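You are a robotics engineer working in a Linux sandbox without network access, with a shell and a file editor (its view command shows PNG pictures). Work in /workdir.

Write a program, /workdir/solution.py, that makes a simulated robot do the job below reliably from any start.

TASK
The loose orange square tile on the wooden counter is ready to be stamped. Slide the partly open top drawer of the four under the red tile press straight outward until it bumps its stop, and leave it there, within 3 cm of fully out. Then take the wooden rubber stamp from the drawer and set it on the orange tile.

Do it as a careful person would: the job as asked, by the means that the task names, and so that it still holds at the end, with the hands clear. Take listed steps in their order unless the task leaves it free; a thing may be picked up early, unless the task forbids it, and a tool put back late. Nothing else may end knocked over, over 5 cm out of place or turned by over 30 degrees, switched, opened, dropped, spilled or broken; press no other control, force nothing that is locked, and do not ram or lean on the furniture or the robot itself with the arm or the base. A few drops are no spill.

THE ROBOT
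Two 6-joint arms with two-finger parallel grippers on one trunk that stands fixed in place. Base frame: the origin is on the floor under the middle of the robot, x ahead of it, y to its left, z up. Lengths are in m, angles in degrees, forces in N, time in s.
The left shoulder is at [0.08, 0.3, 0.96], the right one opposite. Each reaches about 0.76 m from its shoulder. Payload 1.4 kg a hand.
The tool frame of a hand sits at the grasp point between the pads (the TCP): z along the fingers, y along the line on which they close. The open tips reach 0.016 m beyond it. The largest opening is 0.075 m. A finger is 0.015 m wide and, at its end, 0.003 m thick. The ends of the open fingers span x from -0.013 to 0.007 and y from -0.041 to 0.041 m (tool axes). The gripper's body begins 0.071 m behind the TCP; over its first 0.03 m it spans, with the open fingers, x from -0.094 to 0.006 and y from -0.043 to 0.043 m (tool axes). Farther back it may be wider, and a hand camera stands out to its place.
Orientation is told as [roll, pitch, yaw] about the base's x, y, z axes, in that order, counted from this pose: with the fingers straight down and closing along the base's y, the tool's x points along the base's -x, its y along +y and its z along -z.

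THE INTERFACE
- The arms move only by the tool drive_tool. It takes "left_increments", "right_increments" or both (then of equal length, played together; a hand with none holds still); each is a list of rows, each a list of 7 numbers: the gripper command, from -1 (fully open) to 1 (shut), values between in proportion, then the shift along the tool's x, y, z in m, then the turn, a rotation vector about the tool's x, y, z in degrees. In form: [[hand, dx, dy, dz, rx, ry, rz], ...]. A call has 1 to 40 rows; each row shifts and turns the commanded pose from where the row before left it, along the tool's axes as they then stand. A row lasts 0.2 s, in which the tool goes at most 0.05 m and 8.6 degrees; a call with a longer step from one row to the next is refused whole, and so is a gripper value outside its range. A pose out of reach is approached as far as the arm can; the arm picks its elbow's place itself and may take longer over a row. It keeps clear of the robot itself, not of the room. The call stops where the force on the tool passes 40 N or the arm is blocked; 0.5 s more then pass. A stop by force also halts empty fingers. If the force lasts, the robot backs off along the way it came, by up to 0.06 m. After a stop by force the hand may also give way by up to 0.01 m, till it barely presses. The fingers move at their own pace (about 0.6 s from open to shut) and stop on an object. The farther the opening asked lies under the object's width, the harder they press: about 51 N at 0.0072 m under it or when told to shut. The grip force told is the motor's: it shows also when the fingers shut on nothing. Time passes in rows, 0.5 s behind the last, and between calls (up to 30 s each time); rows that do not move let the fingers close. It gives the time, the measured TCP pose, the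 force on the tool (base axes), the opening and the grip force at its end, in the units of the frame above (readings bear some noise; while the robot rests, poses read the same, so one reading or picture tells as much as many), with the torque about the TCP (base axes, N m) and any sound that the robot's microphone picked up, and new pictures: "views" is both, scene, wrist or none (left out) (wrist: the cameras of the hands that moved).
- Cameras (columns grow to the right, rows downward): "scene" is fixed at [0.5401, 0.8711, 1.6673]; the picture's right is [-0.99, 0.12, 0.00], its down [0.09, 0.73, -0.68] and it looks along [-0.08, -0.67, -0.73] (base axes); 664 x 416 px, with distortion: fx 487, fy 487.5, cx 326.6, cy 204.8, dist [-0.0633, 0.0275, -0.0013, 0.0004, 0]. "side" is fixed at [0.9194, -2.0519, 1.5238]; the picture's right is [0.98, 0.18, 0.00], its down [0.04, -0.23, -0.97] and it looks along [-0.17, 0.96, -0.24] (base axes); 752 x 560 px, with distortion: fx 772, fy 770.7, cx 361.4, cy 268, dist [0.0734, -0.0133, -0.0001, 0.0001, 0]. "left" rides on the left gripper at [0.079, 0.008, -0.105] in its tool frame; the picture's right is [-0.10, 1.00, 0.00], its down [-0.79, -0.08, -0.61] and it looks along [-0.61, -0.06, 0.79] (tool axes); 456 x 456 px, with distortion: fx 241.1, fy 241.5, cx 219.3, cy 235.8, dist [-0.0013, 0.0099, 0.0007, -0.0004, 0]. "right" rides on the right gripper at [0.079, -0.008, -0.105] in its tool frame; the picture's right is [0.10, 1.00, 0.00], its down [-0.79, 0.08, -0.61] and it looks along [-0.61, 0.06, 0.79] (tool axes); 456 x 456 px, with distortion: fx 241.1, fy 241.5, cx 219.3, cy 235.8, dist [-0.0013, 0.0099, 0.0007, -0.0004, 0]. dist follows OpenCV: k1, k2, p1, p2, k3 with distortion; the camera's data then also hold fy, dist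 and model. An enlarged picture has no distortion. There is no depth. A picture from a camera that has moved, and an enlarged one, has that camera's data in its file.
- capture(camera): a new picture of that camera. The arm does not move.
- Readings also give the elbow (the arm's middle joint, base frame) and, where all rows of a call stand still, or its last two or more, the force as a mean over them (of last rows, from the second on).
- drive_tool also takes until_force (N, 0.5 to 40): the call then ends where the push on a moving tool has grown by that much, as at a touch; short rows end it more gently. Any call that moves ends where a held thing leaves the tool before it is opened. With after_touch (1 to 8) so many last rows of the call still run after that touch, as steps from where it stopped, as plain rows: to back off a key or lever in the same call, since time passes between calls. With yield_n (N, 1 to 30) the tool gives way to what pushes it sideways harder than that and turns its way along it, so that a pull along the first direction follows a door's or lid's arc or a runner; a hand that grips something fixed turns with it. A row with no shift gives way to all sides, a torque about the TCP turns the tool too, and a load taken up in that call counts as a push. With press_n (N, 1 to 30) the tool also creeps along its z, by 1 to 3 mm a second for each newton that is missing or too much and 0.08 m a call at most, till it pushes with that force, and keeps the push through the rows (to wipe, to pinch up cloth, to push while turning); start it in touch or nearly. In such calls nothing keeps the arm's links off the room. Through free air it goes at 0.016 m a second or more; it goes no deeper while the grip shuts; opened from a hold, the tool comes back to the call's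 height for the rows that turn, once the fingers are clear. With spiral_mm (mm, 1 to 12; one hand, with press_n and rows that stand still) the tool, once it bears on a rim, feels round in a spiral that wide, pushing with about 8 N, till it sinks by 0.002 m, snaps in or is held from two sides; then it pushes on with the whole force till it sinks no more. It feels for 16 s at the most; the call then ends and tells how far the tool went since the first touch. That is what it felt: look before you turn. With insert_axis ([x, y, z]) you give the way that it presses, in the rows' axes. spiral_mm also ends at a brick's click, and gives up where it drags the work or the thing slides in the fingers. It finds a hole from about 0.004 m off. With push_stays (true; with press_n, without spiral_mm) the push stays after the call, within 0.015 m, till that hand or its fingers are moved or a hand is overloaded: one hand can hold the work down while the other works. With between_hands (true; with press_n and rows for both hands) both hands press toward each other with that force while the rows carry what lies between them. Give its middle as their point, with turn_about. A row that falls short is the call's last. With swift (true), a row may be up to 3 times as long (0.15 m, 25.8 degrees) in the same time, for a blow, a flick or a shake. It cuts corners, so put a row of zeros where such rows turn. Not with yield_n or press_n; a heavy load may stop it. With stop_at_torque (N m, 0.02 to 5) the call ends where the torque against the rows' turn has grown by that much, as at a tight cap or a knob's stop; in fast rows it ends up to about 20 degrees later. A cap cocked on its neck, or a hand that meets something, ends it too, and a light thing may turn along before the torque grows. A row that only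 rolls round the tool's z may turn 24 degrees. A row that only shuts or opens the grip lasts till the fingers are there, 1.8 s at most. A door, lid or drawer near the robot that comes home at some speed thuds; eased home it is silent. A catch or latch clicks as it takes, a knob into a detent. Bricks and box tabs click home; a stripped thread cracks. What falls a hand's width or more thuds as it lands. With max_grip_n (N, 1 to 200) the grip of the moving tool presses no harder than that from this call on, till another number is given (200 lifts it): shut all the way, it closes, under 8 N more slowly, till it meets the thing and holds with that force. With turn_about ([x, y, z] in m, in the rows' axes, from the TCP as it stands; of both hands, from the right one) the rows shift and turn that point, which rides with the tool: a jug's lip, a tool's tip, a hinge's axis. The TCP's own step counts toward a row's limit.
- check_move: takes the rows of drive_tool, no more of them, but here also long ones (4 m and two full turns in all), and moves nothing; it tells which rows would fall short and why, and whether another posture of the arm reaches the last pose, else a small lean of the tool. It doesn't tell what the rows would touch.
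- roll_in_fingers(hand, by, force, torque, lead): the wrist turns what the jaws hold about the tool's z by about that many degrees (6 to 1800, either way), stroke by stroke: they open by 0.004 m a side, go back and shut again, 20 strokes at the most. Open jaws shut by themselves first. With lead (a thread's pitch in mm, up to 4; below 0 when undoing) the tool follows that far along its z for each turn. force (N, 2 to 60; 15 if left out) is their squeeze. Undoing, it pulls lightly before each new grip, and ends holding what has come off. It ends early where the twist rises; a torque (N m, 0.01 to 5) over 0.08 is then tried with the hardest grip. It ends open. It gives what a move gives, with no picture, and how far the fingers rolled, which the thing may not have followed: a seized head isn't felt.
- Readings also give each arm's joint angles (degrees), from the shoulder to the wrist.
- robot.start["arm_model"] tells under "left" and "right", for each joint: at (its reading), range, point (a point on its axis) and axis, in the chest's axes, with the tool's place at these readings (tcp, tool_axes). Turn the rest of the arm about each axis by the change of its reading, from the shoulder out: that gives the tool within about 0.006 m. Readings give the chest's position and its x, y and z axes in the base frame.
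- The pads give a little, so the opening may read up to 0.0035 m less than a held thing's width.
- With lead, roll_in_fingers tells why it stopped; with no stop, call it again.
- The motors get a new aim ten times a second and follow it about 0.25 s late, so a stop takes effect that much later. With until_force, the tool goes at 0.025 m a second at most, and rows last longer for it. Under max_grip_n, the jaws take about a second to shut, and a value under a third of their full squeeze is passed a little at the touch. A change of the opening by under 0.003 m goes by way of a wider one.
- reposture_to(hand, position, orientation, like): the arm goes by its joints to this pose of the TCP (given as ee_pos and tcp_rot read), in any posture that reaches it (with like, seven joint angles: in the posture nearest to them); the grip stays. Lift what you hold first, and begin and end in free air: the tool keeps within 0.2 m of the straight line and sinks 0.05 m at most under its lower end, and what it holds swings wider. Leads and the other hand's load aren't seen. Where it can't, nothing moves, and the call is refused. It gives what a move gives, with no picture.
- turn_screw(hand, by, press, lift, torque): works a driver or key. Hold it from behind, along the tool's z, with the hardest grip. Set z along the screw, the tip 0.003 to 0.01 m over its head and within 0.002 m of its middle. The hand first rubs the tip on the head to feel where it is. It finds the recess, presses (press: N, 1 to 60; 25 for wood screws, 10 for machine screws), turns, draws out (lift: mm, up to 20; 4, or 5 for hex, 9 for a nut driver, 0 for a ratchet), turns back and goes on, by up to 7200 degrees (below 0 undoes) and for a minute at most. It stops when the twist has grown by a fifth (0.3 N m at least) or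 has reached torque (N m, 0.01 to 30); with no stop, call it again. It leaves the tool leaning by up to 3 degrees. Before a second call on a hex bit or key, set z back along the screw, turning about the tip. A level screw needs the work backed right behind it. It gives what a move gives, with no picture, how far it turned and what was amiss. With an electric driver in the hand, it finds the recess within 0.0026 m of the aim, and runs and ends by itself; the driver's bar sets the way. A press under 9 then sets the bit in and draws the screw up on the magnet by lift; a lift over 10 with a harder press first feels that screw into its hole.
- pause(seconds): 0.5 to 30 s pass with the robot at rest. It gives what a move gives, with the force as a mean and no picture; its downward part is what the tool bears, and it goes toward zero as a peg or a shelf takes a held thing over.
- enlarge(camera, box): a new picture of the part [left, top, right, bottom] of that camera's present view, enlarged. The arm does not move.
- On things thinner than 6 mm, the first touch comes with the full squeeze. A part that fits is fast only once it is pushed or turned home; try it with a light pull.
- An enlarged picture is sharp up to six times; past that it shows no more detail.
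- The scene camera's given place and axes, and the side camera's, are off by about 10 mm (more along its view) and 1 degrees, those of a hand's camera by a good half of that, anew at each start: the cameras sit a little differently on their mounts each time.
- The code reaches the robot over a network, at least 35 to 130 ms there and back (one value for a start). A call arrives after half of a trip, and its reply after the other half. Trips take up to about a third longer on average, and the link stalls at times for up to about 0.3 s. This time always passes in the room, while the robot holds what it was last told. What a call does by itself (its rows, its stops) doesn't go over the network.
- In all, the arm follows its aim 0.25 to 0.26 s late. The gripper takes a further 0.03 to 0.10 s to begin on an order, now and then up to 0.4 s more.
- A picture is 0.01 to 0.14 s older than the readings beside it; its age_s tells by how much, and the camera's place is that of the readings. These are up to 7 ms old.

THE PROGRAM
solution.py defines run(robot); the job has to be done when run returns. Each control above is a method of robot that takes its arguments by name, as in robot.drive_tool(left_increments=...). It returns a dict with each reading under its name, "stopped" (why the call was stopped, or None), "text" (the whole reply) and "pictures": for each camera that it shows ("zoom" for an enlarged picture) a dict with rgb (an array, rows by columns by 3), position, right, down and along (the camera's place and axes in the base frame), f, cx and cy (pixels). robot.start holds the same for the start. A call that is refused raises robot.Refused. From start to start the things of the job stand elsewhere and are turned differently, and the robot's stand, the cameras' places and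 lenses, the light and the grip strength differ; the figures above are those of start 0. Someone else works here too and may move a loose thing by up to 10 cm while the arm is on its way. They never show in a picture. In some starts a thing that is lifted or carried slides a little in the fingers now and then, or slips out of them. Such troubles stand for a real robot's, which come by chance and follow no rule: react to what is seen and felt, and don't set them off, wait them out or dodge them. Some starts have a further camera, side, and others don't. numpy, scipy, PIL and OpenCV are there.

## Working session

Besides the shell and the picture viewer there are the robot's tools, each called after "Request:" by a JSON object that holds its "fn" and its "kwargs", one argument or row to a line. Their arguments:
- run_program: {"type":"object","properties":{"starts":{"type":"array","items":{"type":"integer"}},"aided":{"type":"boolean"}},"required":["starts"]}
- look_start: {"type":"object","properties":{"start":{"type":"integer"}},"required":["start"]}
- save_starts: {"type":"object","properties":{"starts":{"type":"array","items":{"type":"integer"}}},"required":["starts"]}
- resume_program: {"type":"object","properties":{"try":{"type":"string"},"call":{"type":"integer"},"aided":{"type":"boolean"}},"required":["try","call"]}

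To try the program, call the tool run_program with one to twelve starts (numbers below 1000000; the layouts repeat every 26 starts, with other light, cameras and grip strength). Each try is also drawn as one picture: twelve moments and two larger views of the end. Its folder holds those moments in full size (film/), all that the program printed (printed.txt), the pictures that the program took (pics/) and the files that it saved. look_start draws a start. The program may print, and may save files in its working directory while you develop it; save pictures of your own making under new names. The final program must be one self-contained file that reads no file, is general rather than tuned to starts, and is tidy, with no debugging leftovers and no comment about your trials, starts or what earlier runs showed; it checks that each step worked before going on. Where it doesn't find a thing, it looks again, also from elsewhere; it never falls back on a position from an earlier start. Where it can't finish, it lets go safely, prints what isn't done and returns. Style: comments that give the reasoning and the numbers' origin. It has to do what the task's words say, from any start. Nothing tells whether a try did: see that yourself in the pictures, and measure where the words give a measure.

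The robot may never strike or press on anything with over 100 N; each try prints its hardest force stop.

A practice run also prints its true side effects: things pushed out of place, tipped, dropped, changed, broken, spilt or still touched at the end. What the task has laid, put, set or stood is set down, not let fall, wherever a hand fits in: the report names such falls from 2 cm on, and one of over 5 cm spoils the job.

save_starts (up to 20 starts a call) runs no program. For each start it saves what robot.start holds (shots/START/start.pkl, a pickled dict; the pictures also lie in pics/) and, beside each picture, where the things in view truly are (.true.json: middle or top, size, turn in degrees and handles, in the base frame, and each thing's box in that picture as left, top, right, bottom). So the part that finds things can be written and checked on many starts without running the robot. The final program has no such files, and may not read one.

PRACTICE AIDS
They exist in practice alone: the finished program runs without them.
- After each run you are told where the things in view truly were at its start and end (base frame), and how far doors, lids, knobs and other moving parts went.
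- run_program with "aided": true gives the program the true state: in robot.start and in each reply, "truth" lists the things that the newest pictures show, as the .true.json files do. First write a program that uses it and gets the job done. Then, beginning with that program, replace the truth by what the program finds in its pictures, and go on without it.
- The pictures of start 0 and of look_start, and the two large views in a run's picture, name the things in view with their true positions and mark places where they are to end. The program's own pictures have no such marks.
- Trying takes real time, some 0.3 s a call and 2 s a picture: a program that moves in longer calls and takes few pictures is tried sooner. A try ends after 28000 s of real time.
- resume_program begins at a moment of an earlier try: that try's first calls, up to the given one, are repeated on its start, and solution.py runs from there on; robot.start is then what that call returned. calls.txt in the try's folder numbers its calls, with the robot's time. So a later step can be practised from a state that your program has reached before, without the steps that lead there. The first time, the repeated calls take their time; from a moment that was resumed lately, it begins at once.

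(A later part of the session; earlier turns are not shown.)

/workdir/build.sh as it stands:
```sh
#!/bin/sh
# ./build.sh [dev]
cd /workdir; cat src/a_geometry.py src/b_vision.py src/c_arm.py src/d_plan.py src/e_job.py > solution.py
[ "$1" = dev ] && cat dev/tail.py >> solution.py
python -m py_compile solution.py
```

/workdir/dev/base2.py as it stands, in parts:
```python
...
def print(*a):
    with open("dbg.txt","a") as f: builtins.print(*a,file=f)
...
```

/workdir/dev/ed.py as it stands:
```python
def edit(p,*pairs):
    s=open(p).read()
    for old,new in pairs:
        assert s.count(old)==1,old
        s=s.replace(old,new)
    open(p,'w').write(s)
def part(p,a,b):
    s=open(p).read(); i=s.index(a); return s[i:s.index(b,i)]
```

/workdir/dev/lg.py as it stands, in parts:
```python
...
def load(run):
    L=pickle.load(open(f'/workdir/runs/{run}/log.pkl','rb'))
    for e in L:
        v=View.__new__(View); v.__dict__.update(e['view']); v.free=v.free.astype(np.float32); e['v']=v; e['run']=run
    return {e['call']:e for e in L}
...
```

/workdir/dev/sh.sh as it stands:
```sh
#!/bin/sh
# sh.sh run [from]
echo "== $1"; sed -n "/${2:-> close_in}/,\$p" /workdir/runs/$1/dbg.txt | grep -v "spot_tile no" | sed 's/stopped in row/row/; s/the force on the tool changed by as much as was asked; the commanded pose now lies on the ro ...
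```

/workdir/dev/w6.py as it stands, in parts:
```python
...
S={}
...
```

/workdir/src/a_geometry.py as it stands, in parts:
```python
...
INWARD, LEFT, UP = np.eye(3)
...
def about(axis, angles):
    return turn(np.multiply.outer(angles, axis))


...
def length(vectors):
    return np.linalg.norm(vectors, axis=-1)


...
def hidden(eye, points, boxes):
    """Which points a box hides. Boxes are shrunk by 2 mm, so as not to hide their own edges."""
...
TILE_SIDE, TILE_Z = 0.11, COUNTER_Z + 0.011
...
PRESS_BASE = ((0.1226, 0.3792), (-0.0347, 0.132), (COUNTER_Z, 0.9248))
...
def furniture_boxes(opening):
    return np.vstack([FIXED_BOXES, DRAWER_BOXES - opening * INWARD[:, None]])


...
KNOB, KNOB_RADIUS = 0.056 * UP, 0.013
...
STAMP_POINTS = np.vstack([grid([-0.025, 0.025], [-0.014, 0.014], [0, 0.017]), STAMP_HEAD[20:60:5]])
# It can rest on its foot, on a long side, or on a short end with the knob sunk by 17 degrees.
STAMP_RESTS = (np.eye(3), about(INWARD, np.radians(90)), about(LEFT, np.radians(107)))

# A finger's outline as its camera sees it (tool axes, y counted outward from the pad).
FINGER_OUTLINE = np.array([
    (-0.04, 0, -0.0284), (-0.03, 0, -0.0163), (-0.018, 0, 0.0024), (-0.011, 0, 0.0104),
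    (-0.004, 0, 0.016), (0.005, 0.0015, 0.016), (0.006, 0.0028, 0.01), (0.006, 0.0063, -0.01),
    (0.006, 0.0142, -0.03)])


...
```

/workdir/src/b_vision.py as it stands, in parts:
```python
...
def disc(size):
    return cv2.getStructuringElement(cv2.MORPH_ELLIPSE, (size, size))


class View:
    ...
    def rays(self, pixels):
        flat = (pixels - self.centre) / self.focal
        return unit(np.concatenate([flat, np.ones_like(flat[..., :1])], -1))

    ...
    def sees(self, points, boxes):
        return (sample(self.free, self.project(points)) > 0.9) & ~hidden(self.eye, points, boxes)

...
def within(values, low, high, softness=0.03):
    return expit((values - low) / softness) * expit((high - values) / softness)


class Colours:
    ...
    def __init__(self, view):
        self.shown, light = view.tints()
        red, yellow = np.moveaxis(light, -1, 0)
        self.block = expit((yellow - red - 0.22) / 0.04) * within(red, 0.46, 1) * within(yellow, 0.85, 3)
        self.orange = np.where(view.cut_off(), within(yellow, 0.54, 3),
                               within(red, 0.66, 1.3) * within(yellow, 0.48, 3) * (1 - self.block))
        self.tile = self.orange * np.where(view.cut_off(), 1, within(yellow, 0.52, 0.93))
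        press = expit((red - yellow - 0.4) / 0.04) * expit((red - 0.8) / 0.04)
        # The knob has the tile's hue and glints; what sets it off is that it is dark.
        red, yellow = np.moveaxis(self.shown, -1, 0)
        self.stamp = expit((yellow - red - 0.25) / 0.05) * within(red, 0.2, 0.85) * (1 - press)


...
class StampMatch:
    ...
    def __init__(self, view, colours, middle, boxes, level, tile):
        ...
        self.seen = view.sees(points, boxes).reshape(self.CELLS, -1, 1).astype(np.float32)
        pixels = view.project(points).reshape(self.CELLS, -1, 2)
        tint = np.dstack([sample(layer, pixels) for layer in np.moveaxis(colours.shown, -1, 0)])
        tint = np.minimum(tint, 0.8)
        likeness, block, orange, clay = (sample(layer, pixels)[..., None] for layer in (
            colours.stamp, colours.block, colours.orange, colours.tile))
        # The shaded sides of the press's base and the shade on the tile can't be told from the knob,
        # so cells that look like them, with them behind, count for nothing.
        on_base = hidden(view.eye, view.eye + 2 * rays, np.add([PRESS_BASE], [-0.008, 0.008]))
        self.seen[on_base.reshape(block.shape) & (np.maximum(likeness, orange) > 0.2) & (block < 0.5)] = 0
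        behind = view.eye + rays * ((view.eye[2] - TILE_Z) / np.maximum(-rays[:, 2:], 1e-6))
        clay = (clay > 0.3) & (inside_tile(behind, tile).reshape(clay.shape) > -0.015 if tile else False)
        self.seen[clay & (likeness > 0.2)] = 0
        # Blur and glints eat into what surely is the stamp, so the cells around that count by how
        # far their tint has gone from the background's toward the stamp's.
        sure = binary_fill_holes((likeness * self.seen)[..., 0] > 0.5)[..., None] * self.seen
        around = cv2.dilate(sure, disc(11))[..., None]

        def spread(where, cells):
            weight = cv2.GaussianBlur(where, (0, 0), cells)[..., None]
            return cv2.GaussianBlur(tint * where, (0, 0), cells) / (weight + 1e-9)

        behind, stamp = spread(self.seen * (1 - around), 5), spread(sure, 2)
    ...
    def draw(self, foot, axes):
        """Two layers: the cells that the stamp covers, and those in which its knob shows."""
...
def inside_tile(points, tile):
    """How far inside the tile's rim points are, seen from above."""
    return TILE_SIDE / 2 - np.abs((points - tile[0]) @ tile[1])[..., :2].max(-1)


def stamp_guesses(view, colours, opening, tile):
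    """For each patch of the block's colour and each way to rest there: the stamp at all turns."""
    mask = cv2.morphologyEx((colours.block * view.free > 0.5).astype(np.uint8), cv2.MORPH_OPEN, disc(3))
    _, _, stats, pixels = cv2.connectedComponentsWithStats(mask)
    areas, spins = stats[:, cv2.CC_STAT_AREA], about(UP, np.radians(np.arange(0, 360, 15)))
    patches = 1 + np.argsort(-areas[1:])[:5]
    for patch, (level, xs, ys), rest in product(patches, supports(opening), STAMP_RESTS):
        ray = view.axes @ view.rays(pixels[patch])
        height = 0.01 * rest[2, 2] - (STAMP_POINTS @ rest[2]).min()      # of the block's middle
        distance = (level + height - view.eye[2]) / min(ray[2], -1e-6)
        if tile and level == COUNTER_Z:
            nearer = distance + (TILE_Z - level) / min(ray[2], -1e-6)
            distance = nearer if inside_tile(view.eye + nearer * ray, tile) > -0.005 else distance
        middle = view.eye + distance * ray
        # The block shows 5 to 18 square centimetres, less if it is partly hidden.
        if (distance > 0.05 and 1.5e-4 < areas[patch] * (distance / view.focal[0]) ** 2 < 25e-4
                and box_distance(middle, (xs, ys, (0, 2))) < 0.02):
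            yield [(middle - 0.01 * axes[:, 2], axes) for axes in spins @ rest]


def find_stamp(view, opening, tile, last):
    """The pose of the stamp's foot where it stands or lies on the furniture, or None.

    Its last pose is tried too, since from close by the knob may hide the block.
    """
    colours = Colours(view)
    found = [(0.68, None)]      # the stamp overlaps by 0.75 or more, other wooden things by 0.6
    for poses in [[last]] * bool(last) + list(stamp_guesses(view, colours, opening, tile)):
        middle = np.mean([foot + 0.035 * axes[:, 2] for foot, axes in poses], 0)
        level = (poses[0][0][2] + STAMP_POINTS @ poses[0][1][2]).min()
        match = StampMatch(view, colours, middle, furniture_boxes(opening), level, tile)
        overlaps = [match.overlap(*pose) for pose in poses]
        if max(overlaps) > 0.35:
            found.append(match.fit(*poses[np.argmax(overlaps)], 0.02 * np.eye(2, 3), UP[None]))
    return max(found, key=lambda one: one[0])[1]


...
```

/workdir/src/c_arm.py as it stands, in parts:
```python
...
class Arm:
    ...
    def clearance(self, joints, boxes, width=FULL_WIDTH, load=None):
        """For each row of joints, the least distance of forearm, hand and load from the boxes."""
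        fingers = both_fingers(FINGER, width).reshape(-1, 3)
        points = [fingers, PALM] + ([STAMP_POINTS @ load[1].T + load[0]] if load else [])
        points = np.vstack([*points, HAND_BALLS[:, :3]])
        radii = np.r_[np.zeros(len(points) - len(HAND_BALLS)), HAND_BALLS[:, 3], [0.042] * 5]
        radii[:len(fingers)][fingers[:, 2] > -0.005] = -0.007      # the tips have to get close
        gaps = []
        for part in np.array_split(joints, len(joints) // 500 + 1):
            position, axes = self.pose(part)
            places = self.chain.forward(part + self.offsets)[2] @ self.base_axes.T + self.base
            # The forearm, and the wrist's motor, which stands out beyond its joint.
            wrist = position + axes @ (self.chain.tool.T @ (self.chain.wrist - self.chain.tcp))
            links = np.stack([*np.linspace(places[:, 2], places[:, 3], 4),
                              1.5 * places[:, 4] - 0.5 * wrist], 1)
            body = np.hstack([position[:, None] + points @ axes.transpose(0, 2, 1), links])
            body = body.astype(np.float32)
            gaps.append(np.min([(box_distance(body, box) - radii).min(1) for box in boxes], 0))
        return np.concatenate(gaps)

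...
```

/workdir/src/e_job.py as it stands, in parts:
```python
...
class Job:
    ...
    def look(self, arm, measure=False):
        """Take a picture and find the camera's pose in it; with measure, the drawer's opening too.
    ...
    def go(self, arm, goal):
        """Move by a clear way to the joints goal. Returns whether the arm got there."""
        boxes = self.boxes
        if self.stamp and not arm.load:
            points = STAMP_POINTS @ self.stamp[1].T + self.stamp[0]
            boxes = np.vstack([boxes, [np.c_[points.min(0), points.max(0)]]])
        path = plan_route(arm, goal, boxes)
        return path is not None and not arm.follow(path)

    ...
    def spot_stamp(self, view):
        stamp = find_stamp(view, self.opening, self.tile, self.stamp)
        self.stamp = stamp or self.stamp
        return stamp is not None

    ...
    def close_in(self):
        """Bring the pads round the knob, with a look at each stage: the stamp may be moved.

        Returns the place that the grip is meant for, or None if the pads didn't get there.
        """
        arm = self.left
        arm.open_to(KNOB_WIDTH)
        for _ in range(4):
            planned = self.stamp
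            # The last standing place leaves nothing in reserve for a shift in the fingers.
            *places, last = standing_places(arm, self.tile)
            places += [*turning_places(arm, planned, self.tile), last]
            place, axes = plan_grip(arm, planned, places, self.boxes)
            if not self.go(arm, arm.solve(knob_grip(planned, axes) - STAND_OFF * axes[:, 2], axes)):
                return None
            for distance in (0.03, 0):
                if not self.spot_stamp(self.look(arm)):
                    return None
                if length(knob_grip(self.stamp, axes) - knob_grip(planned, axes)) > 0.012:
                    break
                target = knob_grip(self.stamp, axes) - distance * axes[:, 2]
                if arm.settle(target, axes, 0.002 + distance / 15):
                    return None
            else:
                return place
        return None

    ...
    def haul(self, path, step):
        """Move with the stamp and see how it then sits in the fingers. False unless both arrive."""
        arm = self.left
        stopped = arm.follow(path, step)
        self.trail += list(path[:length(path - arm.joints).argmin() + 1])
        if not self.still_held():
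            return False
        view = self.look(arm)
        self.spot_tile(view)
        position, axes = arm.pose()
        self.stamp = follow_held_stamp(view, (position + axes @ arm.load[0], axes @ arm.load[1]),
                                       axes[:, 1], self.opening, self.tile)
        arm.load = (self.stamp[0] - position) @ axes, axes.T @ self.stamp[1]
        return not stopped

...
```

```bash
cd /workdir; cat dev/w6.py; cat > dev/a1.py <<'E'
"""visible share of the stamp vs best overlap in the views before the grip"""
from w6 import *
import glob,os
for d in sorted(glob.glob('/workdir/runs/01[48]_*')+glob.glob('/workdir/runs/02[13]_*')):
    run=os.path.basename(d)
    try: L=load(run)
    except Exception as x: print(run,x); continue
    out=[]
    for c,e in L.items():
        if e['load'] is not None: break
        if e['hand']!='left' or e['stamp'] is None: continue
        v=e['v']; st=e['stamp']
        if length(e['pose'][0]-st[0]-KNOB)>0.08: continue
        S['all']=[]; r=find_stamp(v,e['opening'],e['tile'],st)
        ov=max([x[0] for x in S['all']]+[0])
        share=v.sees(STAMP_POINTS@st[1].T+st[0],furniture_boxes(e['opening'])).mean()
        m=S['all'][0][2] if S['all'] else None
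        cs=(m.draw(*st)*m.seen).sum()/m.draw(*st).sum() if m else -1
        out.append('#%d ov %.2f pts %.2f cells %.2f d %s'%(c,ov,share,cs,None if r is None else (1000*(r[0]-st[0])[:2]).round().astype(int)))
    print(run,'x %.3f'%st[0][0],' | '.join(out),flush=True)
E
cd dev; python a1.py
```

```text
from w5 import *
import time
def setcast(es):
    c={}
    for e in es:
        v=e['v']; h=e.get('hand') or e['tag'][0]; v.cast=np.zeros(2)
        if c.get(h) is None: c[h]=colour_cast(v,furniture_boxes(e['opening']))
        if c[h] is not None: v.cast=c[h]
S={}
_fit=StampMatch.fit
def fit(s,*a,**k):
    r=_fit(s,*a,**k); S.setdefault('all',[]).append((r[0],r[1],s)); return r
StampMatch.fit=fit
def show(m,pose):
    p=m.picture; d=m.draw(*pose)
    im=np.dstack([.25*(1-m.seen[...,0]),p[...,0]*.8,p[...,1]*.8]); im=cv2.resize((im*255).astype(np.uint8),(300,300),interpolation=cv2.INTER_NEAREST)
    for i,c in ((0,(255,255,255)),(1,(255,0,255))):
        cs=cv2.findContours((cv2.resize(d[...,i],(300,300))>.5).astype(np.uint8),cv2.RETR_LIST,cv2.CHAIN_APPROX_NONE)[0]; cv2.drawContours(im,cs,-1,c,1)
    return im
def test(e,ims=None):
    v=e['v']; B=furniture_boxes(e['opening']); t=find_tile(v,B); tt=true(e,'terracotta tile')
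    txt=' T'+('None' if t is None else str(((t[0]-tt[0])[:2]*1000).round().astype(int)))
    if e['opening']>.4 and e.get('load') is None:
        S['all']=[]; t0=time.time(); r=find_stamp(v,e['opening'],(tt[0],about(UP,np.radians(tt[1]))),None); ts=true(e,'rubber stamp')
        ov=sorted(S['all'],key=lambda x:-x[0]); wrong=[o for o,p,m in ov if p[1][2,2]<.9 or length(p[0]+.0355*UP-ts[0])>.02]
        txt+=' S'+('None' if r is None else str(((r[0]+.0355*r[1][:,2]-ts[0])*1000).round().astype(int))+'%d'%((np.degrees(turn_of(r[1])[2])-ts[1]+90)%180-90)+('' if r[1][2,2]>.9 else 'LYING'))
        txt+=' %.2f/%.2f %.1fs'%(ov[0][0] if ov else 0,max(wrong+[0]),time.time()-t0)
        if ims is not None and ov: ims.append(show(ov[0][2],ov[0][1]))
    return txt
if __name__=='__main__':
    D=old()
    for s in sorted({e['s'] for e in D}):
        es=[e for e in D if e['s']==s]; setcast(es)
        print(s,*('|'+e['tag']+test(e) for e in es if e['tag']!='R1'))
    ims=[]
    for run in ('010_start2','010_start4','010_start9'):
        L=load(run); setcast(L.values())
        for c,e in L.items():
            if e['hand']=='left': print(run,c,test(e,ims))
    mont(ims,'v.png',6,300)
014_start111 x -0.104 #40 ov 0.91 pts 1.00 cells 1.00 d [-6  4] | #43 ov 0.90 pts 1.00 cells 1.00 d [1 1]
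014_start114 x -0.060 #40 ov 0.86 pts 1.00 cells 1.00 d [0 3] | #43 ov 0.86 pts 1.00 cells 1.00 d [3 2]
014_start116 x -0.076 #41 ov 0.88 pts 1.00 cells 1.00 d [3 1] | #44 ov 0.87 pts 1.00 cells 1.00 d [-1  1]
014_start117 x -0.026 #42 ov 0.86 pts 1.00 cells 1.00 d [-2 -7] | #47 ov 0.81 pts 0.88 cells 1.00 d [2 0]
014_start118 x -0.058 #41 ov 0.88 pts 1.00 cells 1.00 d [0 3] | #44 ov 0.85 pts 1.00 cells 1.00 d [1 1]
014_start120 x -0.114 #41 ov 0.90 pts 1.00 cells 1.00 d [0 2] | #44 ov 0.86 pts 1.00 cells 1.00 d [0 1]
014_start121 x -0.004 #41 ov 0.92 pts 1.00 cells 1.00 d [ 4 -1] | #46 ov 0.91 pts 1.00 cells 1.00 d [1 0]
014_start122 x -0.077 #40 ov 0.89 pts 1.00 cells 1.00 d [-1 -1] | #43 ov 0.89 pts 1.00 cells 1.00 d [0 0]
014_start123 x -0.027 #41 ov 0.89 pts 1.00 cells 1.00 d [4 2] | #44 ov 0.87 pts 1.00 cells 1.00 d [1 1]
014_start124 x -0.002 #41 ov 0.92 pts 1.00 cells 1.00 d [-1  1] | #45 ov 0.93 pts 1.00 cells 1.00 d [1 1]
014_start125 x -0.141 #41 ov 0.89 pts 1.00 cells 1.00 d [-2  4] | #44 ov 0.87 pts 1.00 cells 1.00 d [ 2 -2]
014_start126 x -0.042 #41 ov 0.87 pts 1.00 cells 1.00 d [-2  2] | #44 ov 0.85 pts 1.00 cells 1.00 d [1 2]
018_start130 x -0.022 #40 ov 0.84 pts 1.00 cells 1.00 d [0 3] | #43 ov 0.85 pts 1.00 cells 1.00 d [ 2 -1]
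018_start132 x 0.011 #41 ov 0.89 pts 0.81 cells 0.97 d [-1  3] | #44 ov 0.90 pts 0.75 cells 0.85 d [4 2]
018_start134 x 0.004 #40 ov 0.91 pts 1.00 cells 1.00 d [0 5] | #43 ov 0.89 pts 0.88 cells 0.95 d [3 1]
018_start135 x -0.085 #40 ov 0.91 pts 1.00 cells 1.00 d [0 2] | #43 ov 0.90 pts 1.00 cells 1.00 d [0 1]
018_start138 x -0.011 #41 ov 0.89 pts 1.00 cells 1.00 d [0 6] | #45 ov 0.89 pts 0.88 cells 0.95 d [3 1]
018_start141 x -0.082 #40 ov 0.88 pts 1.00 cells 1.00 d [0 7] | #44 ov 0.85 pts 1.00 cells 1.00 d [ 3 -2]
018_start143 x -0.025 #42 ov 0.92 pts 1.00 cells 1.00 d [-2  3] | #45 ov 0.90 pts 0.94 cells 1.00 d [2 1]
018_start145 x -0.005 #40 ov 0.83 pts 1.00 cells 1.00 d [2 4] | #43 ov 0.85 pts 1.00 cells 1.00 d [-4 -1]
018_start150 x -0.005 #41 ov 0.92 pts 1.00 cells 1.00 d [-5  2] | #44 ov 0.92 pts 1.00 cells 1.00 d [2 2]
018_start151 x -0.138 #41 ov 0.89 pts 1.00 cells 1.00 d [1 7] | #44 ov 0.88 pts 1.00 cells 1.00 d [3 4]
018_start154 x -0.056 #41 ov 0.91 pts 1.00 cells 1.00 d [-2  2] | #44 ov 0.91 pts 0.88 cells 0.99 d [3 0]
018_start155 x -0.072 #41 ov 0.85 pts 1.00 cells 1.00 d [2 2] | #44 ov 0.82 pts 1.00 cells 1.00 d [ 0 -2]
021_start13 x -0.021 #41 ov 0.85 pts 1.00 cells 1.00 d [ 27 -35] | #45 ov 0.92 pts 1.00 cells 1.00 d [-2  2] | #48 ov 0.92 pts 1.00 cells 1.00 d [0 0]
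021_start17 x -0.009 #41 ov 0.89 pts 1.00 cells 1.00 d [92 14] | #45 ov 0.91 pts 1.00 cells 1.00 d [-5  3] | #50 ov 0.92 pts 1.00 cells 1.00 d [-1  0]
021_start18 x -0.073 #40 ov 0.88 pts 1.00 cells 1.00 d [  2 -29] | #43 ov 0.89 pts 1.00 cells 1.00 d [1 2] | #46 ov 0.88 pts 1.00 cells 1.00 d [-1  1]
021_start19 x -0.031 #41 ov 0.87 pts 1.00 cells 1.00 d [21 77] | #45 ov 0.92 pts 1.00 cells 1.00 d [0 4] | #49 ov 0.92 pts 1.00 cells 1.00 d [1 0]
021_start21 x -0.140 #41 ov 0.00 pts 0.50 cells -1.00 d None | #53 ov 0.88 pts 1.00 cells 1.00 d [0 0] | #56 ov 0.87 pts 1.00 cells 1.00 d [ 3 -2]
021_start22 x -0.040 #42 ov 0.83 pts 1.00 cells 1.00 d [ 27 -24] | #45 ov 0.83 pts 1.00 cells 1.00 d [-4 -1] | #49 ov 0.85 pts 1.00 cells 1.00 d [0 0]
021_start3 x -0.180 #40 ov 0.87 pts 1.00 cells 1.00 d [45 17] | #43 ov 0.87 pts 1.00 cells 1.00 d [3 1] | #46 ov 0.85 pts 1.00 cells 1.00 d [-3  0]
021_start8 x -0.011 #41 ov 0.86 pts 1.00 cells 1.00 d [47 -7] | #44 ov 0.88 pts 1.00 cells 1.00 d [1 2] | #47 ov 0.87 pts 0.81 cells 0.96 d [1 0]
023_start17 x -0.014 #41 ov 0.90 pts 1.00 cells 1.00 d [87 12] | #44 ov 0.88 pts 1.00 cells 0.90 d [-4  3] | #47 ov 0.82 pts 0.94 cells 0.60 d [2 2]
```

```bash
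cd /workdir; ./build.sh dev
```

```text
(no output)
```

Request:
{"fn": "run_program", "kwargs": {
  "starts": [184,210,236,262],
  "aided": true
}}

```text
start 184: the program ran to its end; ended at 149 s after 79 calls; force stops 0; side effects: none; picture: runs/025_start184/film.png
truly, at the start (base frame, m): top counter drawer middle [0.784, 0.171, 0.779], slid to 0.1 (shut 0.0, open 0.475); rubber stamp middle [0.936, 0.357, 0.795], turned -31.0 degrees; terracotta tile middle [0.616, 0.206, 0.915], turned 138.0 degrees; press ram middle [0.785, 0.247, 1.048], slid to -0.0 (shut 0.0, open 0.05)
truly, at the end (base frame, m): top counter drawer middle [0.518, -0.094, 0.779], slid to 0.475 (shut 0.0, open 0.475); rubber stamp middle [0.621, 0.208, 0.956], turned -16.0 degrees; terracotta tile middle [0.617, 0.207, 0.915], turned 138.0 degrees; press ram middle [0.785, 0.247, 1.048], slid to -0.0 (shut 0.0, open 0.05); round-end wooden modelling tool middle [0.475, 0.089, 0.762], turned 45.0 degrees; press lever middle [0.88, 0.236, 1.218], turned to -0.0 degrees (shut 0.0, open 100.0); pointed wooden modelling tool middle [0.518, 0.047, 0.762], turned 47.0 degrees; pencil middle [0.53, -0.153, 0.763], turned 48.0 degrees; slant-end wooden modelling tool middle [0.56, 0.004, 0.762], turned 49.0 degrees; ruler middle [0.636, -0.175, 0.761], turned 45.0 degrees
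truly, parts that move: top counter drawer slides from 0 (shut) to 475 (open) mm: 100 at the start, 100 to 475 on the way, 475 at the end; press ram slides from 0 (shut) to 50 (open) mm: -0 at the start, -0 to -0 on the way, -0 at the end; second counter drawer slides from 0 (shut) to 475 (open) mm: 0 at the start, 0 to 0 on the way, 0 at the end; press lever turns from 0 (shut) to 100 (open) degrees: -0 at the start, -0 to -0 on the way, -0 at the end; third counter drawer slides from 0 (shut) to 475 (open) mm: 0 at the start, 0 to 0 on the way, 0 at the end
The drawer is out at its stop and the stamp stands on the tile.

start 210: the program ran to its end; ended at 118 s after 66 calls; force stops 0; side effects: none; picture: runs/025_start210/film.png
truly, at the start (base frame, m): top counter drawer middle [0.784, 0.171, 0.779], slid to 0.1 (shut 0.0, open 0.475); terracotta tile middle [0.616, 0.206, 0.915], turned 138.0 degrees; round-end wooden modelling tool middle [0.74, 0.354, 0.762], turned 45.0 degrees; pointed wooden modelling tool middle [0.783, 0.312, 0.762], turned 47.0 degrees; press ram middle [0.785, 0.247, 1.048], slid to -0.0 (shut 0.0, open 0.05)
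truly, at the end (base frame, m): top counter drawer middle [0.519, -0.094, 0.779], slid to 0.4749 (shut 0.0, open 0.475); rubber stamp middle [0.618, 0.205, 0.956], turned -19.0 degrees; terracotta tile middle [0.617, 0.206, 0.915], turned 138.0 degrees; press ram middle [0.785, 0.247, 1.048], slid to -0.0 (shut 0.0, open 0.05); round-end wooden modelling tool middle [0.475, 0.089, 0.762], turned 45.0 degrees; press lever middle [0.88, 0.236, 1.218], turned to -0.0 degrees (shut 0.0, open 100.0); pointed wooden modelling tool middle [0.518, 0.047, 0.762], turned 47.0 degrees; pencil middle [0.53, -0.153, 0.763], turned 48.0 degrees; slant-end wooden modelling tool middle [0.56, 0.004, 0.762], turned 49.0 degrees; ruler middle [0.636, -0.175, 0.761], turned 45.0 degrees
truly, parts that move: top counter drawer slides from 0 (shut) to 475 (open) mm: 100 at the start, 100 to 474.9 on the way, 474.9 at the end; press ram slides from 0 (shut) to 50 (open) mm: -0 at the start, -0 to -0 on the way, -0 at the end; second counter drawer slides from 0 (shut) to 475 (open) mm: 0 at the start, 0 to 0 on the way, 0 at the end; press lever turns from 0 (shut) to 100 (open) degrees: -0 at the start, -0 to -0 on the way, -0 at the end; third counter drawer slides from 0 (shut) to 475 (open) mm: 0 at the start, 0 to 0 on the way, 0 at the end
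The drawer is out at its stop and the stamp stands on the tile.

start 236: the program ran to its end; ended at 122 s after 70 calls; force stops 0; side effects: none; picture: runs/025_start236/film.png
truly, at the start (base frame, m): top counter drawer middle [0.784, 0.171, 0.779], slid to 0.1 (shut 0.0, open 0.475); rubber stamp middle [0.936, 0.357, 0.795], turned -31.0 degrees; terracotta tile middle [0.616, 0.206, 0.915], turned 138.0 degrees; round-end wooden modelling tool middle [0.74, 0.354, 0.762], turned 45.0 degrees; press ram middle [0.785, 0.247, 1.048], slid to -0.0 (shut 0.0, open 0.05)
truly, at the end (base frame, m): top counter drawer middle [0.519, -0.094, 0.779], slid to 0.4749 (shut 0.0, open 0.475); rubber stamp middle [0.618, 0.209, 0.956], turned -18.0 degrees; terracotta tile middle [0.617, 0.206, 0.915], turned 138.0 degrees; press ram middle [0.785, 0.247, 1.048], slid to -0.0 (shut 0.0, open 0.05); round-end wooden modelling tool middle [0.475, 0.089, 0.762], turned 45.0 degrees; press lever middle [0.88, 0.236, 1.218], turned to -0.0 degrees (shut 0.0, open 100.0); pencil middle [0.53, -0.153, 0.763], turned 48.0 degrees; pointed wooden modelling tool middle [0.518, 0.047, 0.762], turned 47.0 degrees; slant-end wooden modelling tool middle [0.56, 0.004, 0.762], turned 49.0 degrees; ruler middle [0.636, -0.175, 0.761], turned 45.0 degrees
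truly, parts that move: top counter drawer slides from 0 (shut) to 475 (open) mm: 100 at the start, 99.9 to 475 on the way, 474.9 at the end; press ram slides from 0 (shut) to 50 (open) mm: -0 at the start, -0 to -0 on the way, -0 at the end; second counter drawer slides from 0 (shut) to 475 (open) mm: 0 at the start, 0 to 0 on the way, 0 at the end; third counter drawer slides from 0 (shut) to 475 (open) mm: 0 at the start, 0 to 0 on the way, 0 at the end; press lever turns from 0 (shut) to 100 (open) degrees: -0 at the start, -0 to -0 on the way, -0 at the end
The drawer is out at its stop and the stamp stands on the tile.

start 262: the program ran to its end; ended at 117 s after 65 calls; force stops 0; side effects: none; picture: runs/025_start262/film.png
truly, at the start (base frame, m): top counter drawer middle [0.784, 0.171, 0.779], slid to 0.1 (shut 0.0, open 0.475); terracotta tile middle [0.616, 0.206, 0.915], turned 138.0 degrees; press ram middle [0.785, 0.247, 1.048], slid to -0.0 (shut 0.0, open 0.05)
truly, at the end (base frame, m): top counter drawer middle [0.519, -0.094, 0.779], slid to 0.4749 (shut 0.0, open 0.475); rubber stamp middle [0.616, 0.206, 0.956], turned -29.0 degrees; terracotta tile middle [0.618, 0.207, 0.915], turned 138.0 degrees; press ram middle [0.785, 0.247, 1.048], slid to -0.0 (shut 0.0, open 0.05); round-end wooden modelling tool middle [0.475, 0.089, 0.762], turned 45.0 degrees; pointed wooden modelling tool middle [0.518, 0.047, 0.762], turned 47.0 degrees; pencil middle [0.53, -0.153, 0.763], turned 48.0 degrees; press lever middle [0.88, 0.236, 1.218], turned to -0.0 degrees (shut 0.0, open 100.0); slant-end wooden modelling tool middle [0.56, 0.004, 0.762], turned 49.0 degrees; ruler middle [0.636, -0.175, 0.761],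 turned 45.0 degrees
truly, parts that move: top counter drawer slides from 0 (shut) to 475 (open) mm: 100 at the start, 100 to 475 on the way, 474.9 at the end; press ram slides from 0 (shut) to 50 (open) mm: -0 at the start, -0 to -0 on the way, -0 at the end; second counter drawer slides from 0 (shut) to 475 (open) mm: 0 at the start, 0 to 0 on the way, 0 at the end; third counter drawer slides from 0 (shut) to 475 (open) mm: 0 at the start, 0 to 0 on the way, 0 at the end; press lever turns from 0 (shut) to 100 (open) degrees: -0 at the start, -0 to -0 on the way, -0 at the end
The drawer is out at its stop and the stamp stands on the tile.
```

```bash
cd /workdir; for s in 184 210 236 262; do dev/sh.sh 025_start$s '> seek_stamp' 170 | grep -v "spot_tile" | head -32; done; cd dev; sed -i "s#glob.glob('/workdir/runs/01\[48\]_\*')+glob.glob('/workdir/runs/02\[13\]_\*')#sum((glob.glob('/workdir/runs/'+p+'*') for p in sys.argv[1:]),[])#" a1.py; python a1.py 025
```

```text
== 025_start184
 63.5 > seek_stamp
 67.9 look l #37 fit 0.62 d [1 2 1] mm 0.1 deg op 
 67.9 spot_stamp True ov 0.88 mid [0.011 0.021 0.794] tilt 0 yaw 102 TRUE [0.009 0.024 0.795] yaw -76.0 tilt 0 
 67.9 > close_in
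 70.2 plan_grip to [0.052 0.14 0.921] 72 az -25 dip 45 roll 150 slant 21 gap 0.011 q [ 30. 78. 35. 36. 123. -113.] 
 78.9 look l #41 fit 0.00 d [0 0 0] mm 0.0 deg op 
 78.9 spot_stamp True ov 0.91 mid [0.013 0.022 0.794] tilt 0 yaw 102 TRUE [0.009 0.024 0.795] yaw -76.0 tilt 0 
 80.9 settle l err [-1.2 1. 1.1] mm 0.5 deg 
 82.0 look l #44 fit 0.00 d [0 0 0] mm 0.0 deg op 
 82.0 spot_stamp False ov 0.61 TRUE [0.009 0.024 0.795] yaw -76.0 tilt 0 
 82.0 > put_back
 82.0 > leave_stamp
 85.8 > seek_stamp
 94.9 look l #49 fit 0.62 d [-1 1 0] mm 0.4 deg op 
 94.9 spot_stamp True ov 0.89 mid [0.012 0.021 0.794] tilt 0 yaw 102 TRUE [0.009 0.024 0.795] yaw -76.0 tilt 0 
 94.9 > close_in
 97.2 plan_grip to [0.053 0.141 0.921] 72 az -25 dip 45 roll 150 slant 21 gap 0.011 q [ 29. 79. 33. 37. 123. -113.] 
105.7 look l #53 fit 0.00 d [0 0 0] mm 0.0 deg op 
105.7 spot_stamp True ov 0.78 mid [0.011 0.024 0.794] tilt 0 yaw 101 TRUE [0.009 0.024 0.795] yaw -76.0 tilt 0 
107.5 settle l err [-0.9 0.3 0.5] mm 0.3 deg 
108.6 look l #56 fit 0.00 d [0 0 0] mm 0.0 deg op 
108.6 spot_stamp True ov 0.91 mid [0.014 0.024 0.794] tilt 0 yaw 105 TRUE [0.009 0.024 0.795] yaw -76.0 tilt 0 
113.0 settle l err [0.5 0.2 1.3] mm 0.2 deg 
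114.4 open_to l 0.0257 at [0.015 0.025 0.822] az -25 dip 45 roll 150 slant 21 
118.9 look l #64 fit 0.00 d [0 0 0] mm 0.0 deg op 
118.9 haul held True w 0.0256 ov 0.97 mid [-0.006 0.031 0.819] tilt 1 yaw 105 TRUE [-0.008 0.033 0.819] yaw -76.0 tilt 1 
118.9 > carry_to_tile
127.5 look l #68 fit 0.63 d [-7 -6 4] mm 1.1 deg op 
127.5 haul held True w 0.0256 ov 0.89 mid [0.045 0.137 0.993] tilt 1 yaw 120 TRUE [0.046 0.139 0.989] yaw -61.0 tilt 0 
127.5 > lower
130.8 settle l err [ 0.7 -0.6 1. ] mm 0.2 deg 
== 025_start210
 61.5 > seek_stamp
 65.9 look l #37 fit 0.58 d [0 2 0] mm 0.1 deg op 
 65.9 spot_stamp True ov 0.85 mid [0.011 0.022 0.794] tilt 0 yaw 102 TRUE [0.009 0.024 0.795] yaw -76.0 tilt 0 
 65.9 > close_in
 68.2 plan_grip to [0.051 0.141 0.921] 72 az -25 dip 45 roll 150 slant 21 gap 0.012 q [ 30. 78. 37. 35. 122. -113.] 
 77.0 look l #41 fit 0.00 d [0 0 0] mm 0.0 deg op 
 77.0 spot_stamp True ov 0.84 mid [0.011 0.022 0.794] tilt 0 yaw 100 TRUE [0.009 0.024 0.795] yaw -76.0 tilt 0 
 78.8 settle l err [-1.7 3.2 -0.6] mm 0.8 deg 
 79.8 look l #44 fit 0.00 d [0 0 0] mm 0.0 deg op 
 79.8 spot_stamp True ov 0.73 mid [0.015 0.023 0.794] tilt 0 yaw 106 TRUE [0.009 0.024 0.795] yaw -76.0 tilt 0 
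 83.2 settle l err [ 0.3 -0.7 -1.3] mm 0.5 deg 
 84.6 open_to l 0.0253 at [0.015 0.024 0.817] az -26 dip 45 roll 149 slant 21 
 88.9 look l #51 fit 0.00 d [0 0 0] mm 0.0 deg op 
 88.9 haul held True w 0.0253 ov 0.86 mid [-0.005 0.035 0.814] tilt 1 yaw 106 TRUE [-0.007 0.037 0.817] yaw -76.0 tilt 1 
 88.9 > carry_to_tile
 97.4 look l #55 fit 0.62 d [-7 -3 4] mm 0.8 deg op 
 97.4 haul held True w 0.0253 ov 0.86 mid [0.044 0.139 0.995] tilt 1 yaw 120 TRUE [0.044 0.139 0.991] yaw -64.0 tilt 2 
 97.4 > lower
100.1 settle l err [-0.1 -0.2 2.7] mm 0.5 deg 
103.9 touch_down -> [0.053 0.144 0.985] F [3.8, -3.7, 2.6] TRUE [0.053 0.143 0.958] yaw -64.0 tilt 4 | time_s: 103.9 left_ee_pos: [0.6239, 0.2122, 0.975] left_tcp_rot: [2
105.1 > put_back
105.1 > leave_stamp
108.7 > seek_stamp
116.2 look l #64 fit 0.66 d [ 2 3 -1] mm 0.3 deg op 
116.2 spot_stamp True ov 0.79 mid [0.052 0.139 0.957] tilt 0 yaw 117 TRUE [0.052 0.141 0.956] yaw -64.0 tilt 0 
118.3 look r #66 fit 0.56 d [0 0 0] mm 0.1 deg op 0.472 
== 025_start236
 62.4 > seek_stamp
 66.8 look l #37 fit 0.60 d [0 3 1] mm 0.3 deg op 
 66.8 spot_stamp True ov 0.90 mid [0.011 0.021 0.794] tilt 0 yaw 102 TRUE [0.009 0.024 0.795] yaw -76.0 tilt 0 
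 66.8 > close_in
 69.0 plan_grip to [0.051 0.141 0.921] 72 az -20 dip 40 roll 158 slant 17 gap 0.017 q [ 31. 81. 33. 34. 129. -115.] 
 77.9 look l #41 fit 0.00 d [0 0 0] mm 0.0 deg op 
 77.9 spot_stamp True ov 0.93 mid [0.013 0.024 0.794] tilt 0 yaw 102 TRUE [0.009 0.024 0.795] yaw -76.0 tilt 0 
 79.6 settle l err [-2. 1.3 0. ] mm 0.6 deg 
 80.7 look l #44 fit 0.00 d [0 0 0] mm 0.0 deg op 
 80.7 spot_stamp True ov 0.93 mid [0.015 0.025 0.794] tilt 0 yaw 102 TRUE [0.009 0.024 0.795] yaw -76.0 tilt 0 
 87.8 settle l err [-0.6 0.1 -0.8] mm 0.2 deg 
 89.1 open_to l 0.0256 at [0.014 0.026 0.821] az -20 dip 40 roll 157 slant 17 
 93.5 look l #55 fit 0.00 d [0 0 0] mm 0.0 deg op 
 93.5 haul held True w 0.0256 ov 0.95 mid [-0.004 0.034 0.816] tilt 0 yaw 102 TRUE [-0.009 0.035 0.816] yaw -76.0 tilt 1 
 93.5 > carry_to_tile
101.7 look l #59 fit 0.65 d [-8 -7 3] mm 0.9 deg op 
101.7 haul held True w 0.0256 ov 0.93 mid [0.041 0.136 0.992] tilt 1 yaw 115 TRUE [0.042 0.139 0.989] yaw -63.0 tilt 1 
101.7 > lower
104.3 settle l err [-0.8 -0.7 3.5] mm 0.4 deg 
108.0 touch_down -> [0.051 0.142 0.984] F [4.7, -3.7, 2.7] TRUE [0.055 0.145 0.957] yaw -63.0 tilt 3 | time_s: 108.0 left_ee_pos: [0.6228, 0.2127, 0.9736] left_tcp_rot: [
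109.2 > put_back
109.2 > leave_stamp
112.7 > seek_stamp
120.5 look l #68 fit 0.67 d [2 5 1] mm 0.4 deg op 
120.5 spot_stamp True ov 0.92 mid [0.056 0.14 0.956] tilt 0 yaw 118 TRUE [0.055 0.144 0.956] yaw -63.0 tilt 0 
122.4 look r #70 fit 0.59 d [1 0 0] mm 0.2 deg op 0.472 
== 025_start262
 62.5 > seek_stamp
 66.8 look l #37 fit 0.59 d [1 4 1] mm 0.3 deg op 
 66.8 spot_stamp True ov 0.89 mid [0.011 0.021 0.794] tilt 0 yaw 102 TRUE [0.009 0.024 0.795] yaw -76.0 tilt 0 
 66.8 > close_in
 69.0 plan_grip to [0.051 0.141 0.921] 72 az -25 dip 45 roll 150 slant 21 gap 0.011 q [ 30. 78. 36. 35. 122. -112.] 
 77.7 look l #41 fit 0.00 d [0 0 0] mm 0.0 deg op 
 77.7 spot_stamp True ov 0.91 mid [0.014 0.025 0.794] tilt 0 yaw 102 TRUE [0.009 0.024 0.795] yaw -76.0 tilt 0 
 79.4 settle l err [-0.5 1.6 -1.1] mm 0.7 deg 
 80.5 look l #44 fit 0.00 d [0 0 0] mm 0.0 deg op 
 80.5 spot_stamp True ov 0.89 mid [0.017 0.027 0.794] tilt 0 yaw 105 TRUE [0.009 0.024 0.795] yaw -76.0 tilt 0 
 82.6 settle l err [-1.6 0. -0.3] mm 0.4 deg 
 84.0 open_to l 0.0257 at [0.015 0.026 0.821] az -25 dip 45 roll 150 slant 21 
 88.2 look l #50 fit 0.00 d [0 0 0] mm 0.0 deg op 
 88.2 haul held True w 0.0257 ov 0.96 mid [-0.002 0.04 0.813] tilt 1 yaw 106 TRUE [-0.007 0.04 0.812] yaw -76.0 tilt 1 
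 88.2 > carry_to_tile
 96.5 look l #54 fit 0.66 d [-9 -6 3] mm 1.4 deg op 
 96.5 haul held True w 0.0257 ov 0.91 mid [0.041 0.133 0.994] tilt 2 yaw 119 TRUE [0.042 0.136 0.989] yaw -62.0 tilt 2 
 96.5 > lower
 99.1 settle l err [0.7 0.5 1.8] mm 0.5 deg 
102.8 touch_down -> [0.053 0.144 0.985] F [4.8, -4.2, 4.7] TRUE [0.056 0.146 0.957] yaw -61.0 tilt 2 | time_s: 102.8 left_ee_pos: [0.6222, 0.214, 0.9755] left_tcp_rot: [2
103.9 > put_back
103.9 > leave_stamp
107.5 > seek_stamp
115.0 look l #63 fit 0.67 d [1 4 1] mm 0.5 deg op 
115.0 spot_stamp True ov 0.86 mid [0.052 0.14 0.957] tilt 0 yaw 100 TRUE [0.051 0.143 0.956] yaw -74.0 tilt 0 
116.9 look r #65 fit 0.59 d [0 0 0] mm 0.2 deg op 0.472 
025_start184 x 0.011 #41 ov 0.91 pts 0.69 cells 0.81 d [2 1] | #44 ov 0.61 pts 0.25 cells 0.39 d None | #53 ov 0.78 pts 0.56 cells 0.73 d [-1  3] | #56 ov 0.91 pts 0.44 cells 0.55 d [3 0]
025_start210 x 0.011 #41 ov 0.84 pts 0.75 cells 0.86 d [0 0] | #44 ov 0.73 pts 0.31 cells 0.51 d [4 1]
025_start236 x 0.013 #41 ov 0.93 pts 1.00 cells 1.00 d [2 3] | #44 ov 0.93 pts 0.75 cells 0.95 d [2 1]
025_start262 x 0.014 #41 ov 0.91 pts 0.88 cells 0.92 d [3 5] | #44 ov 0.89 pts 0.44 cells 0.52 d [3 2]
```

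```bash
cd /workdir; cat > /tmp/e2.py <<'E'
import sys; sys.path.insert(0,'dev')
from ed import *
edit('src/a_geometry.py',
("""STAMP_RESTS = (np.eye(3), about(INWARD, np.radians(90)), about(LEFT, np.radians(107)))

""","""STAMP_RESTS = (np.eye(3), about(INWARD, np.radians(90)), about(LEFT, np.radians(107)))


def stamp_points(stamp):
    return stamp[0] + STAMP_POINTS @ stamp[1].T


"""))
edit('src/c_arm.py',("[STAMP_POINTS @ load[1].T + load[0]] if load","[stamp_points(load)] if load"))
edit('src/b_vision.py',("level = (poses[0][0][2] + STAMP_POINTS @ poses[0][1][2]).min()","level = stamp_points(poses[0])[:, 2].min()"),
("""        self.block = expit((yellow - red - 0.22) / 0.04) * within(red, 0.46, 1) * within(yellow, 0.85, 3)
""","""        self.block = within(red, 0.46, 1) * within(yellow, 0.85, 3)
        self.block *= expit((yellow - red - 0.22) / 0.04)
"""),
("""        on_base = hidden(view.eye, view.eye + 2 * rays, np.add([PRESS_BASE], [-0.008, 0.008]))
        self.seen[on_base.reshape(block.shape) & (np.maximum(likeness, orange) > 0.2) & (block < 0.5)] = 0
        behind = view.eye + rays * ((view.eye[2] - TILE_Z) / np.maximum(-rays[:, 2:], 1e-6))
        clay = (clay > 0.3) & (inside_tile(behind, tile).reshape(clay.shape) > -0.015 if tile else False)
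""","""        on_base = hidden(view.eye, view.eye + 2 * rays, np.add([PRESS_BASE], [-0.008, 0.008]))
        on_base = on_base.reshape(block.shape)
        self.seen[on_base & (np.maximum(likeness, orange) > 0.2) & (block < 0.5)] = 0
        behind = view.eye + rays * ((view.eye[2] - TILE_Z) / np.maximum(-rays[:, 2:], 1e-6))
        on_tile = inside_tile(behind, tile).reshape(clay.shape) > -0.015 if tile else False
        clay = (clay > 0.3) & on_tile
"""),
("""    mask = cv2.morphologyEx((colours.block * view.free > 0.5).astype(np.uint8), cv2.MORPH_OPEN, disc(3))
""","""    mask = (colours.block * view.free > 0.5).astype(np.uint8)
    mask = cv2.morphologyEx(mask, cv2.MORPH_OPEN, disc(3))
"""))
edit('src/e_job.py',
("points = STAMP_POINTS @ self.stamp[1].T + self.stamp[0]","points = stamp_points(self.stamp)"),
("""                if not self.spot_stamp(self.look(arm)):
                    return None
""","""                view = self.look(arm)
                # At the last stage the counter's edge may hide most of it; the look before then holds.
                in_view = distance or view.sees(stamp_points(self.stamp), self.boxes).mean() > 0.5
                if not self.spot_stamp(view) and in_view:
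                    return None
"""))
E
python /tmp/e2.py && ./build.sh dev && awk 'length>103{print FILENAME": "FNR": "length}' src/*.py; cd dev; python a1.py 025
```

```text
025_start184 x 0.011 #41 ov 0.91 pts 0.69 cells 0.81 d [2 1] | #44 ov 0.61 pts 0.25 cells 0.39 d None | #53 ov 0.78 pts 0.56 cells 0.73 d [-1  3] | #56 ov 0.91 pts 0.44 cells 0.55 d [3 0]
025_start210 x 0.011 #41 ov 0.84 pts 0.75 cells 0.86 d [0 0] | #44 ov 0.73 pts 0.31 cells 0.51 d [4 1]
025_start236 x 0.013 #41 ov 0.93 pts 1.00 cells 1.00 d [2 3] | #44 ov 0.93 pts 0.75 cells 0.95 d [2 1]
025_start262 x 0.014 #41 ov 0.91 pts 0.88 cells 0.92 d [3 5] | #44 ov 0.89 pts 0.44 cells 0.52 d [3 2]
```

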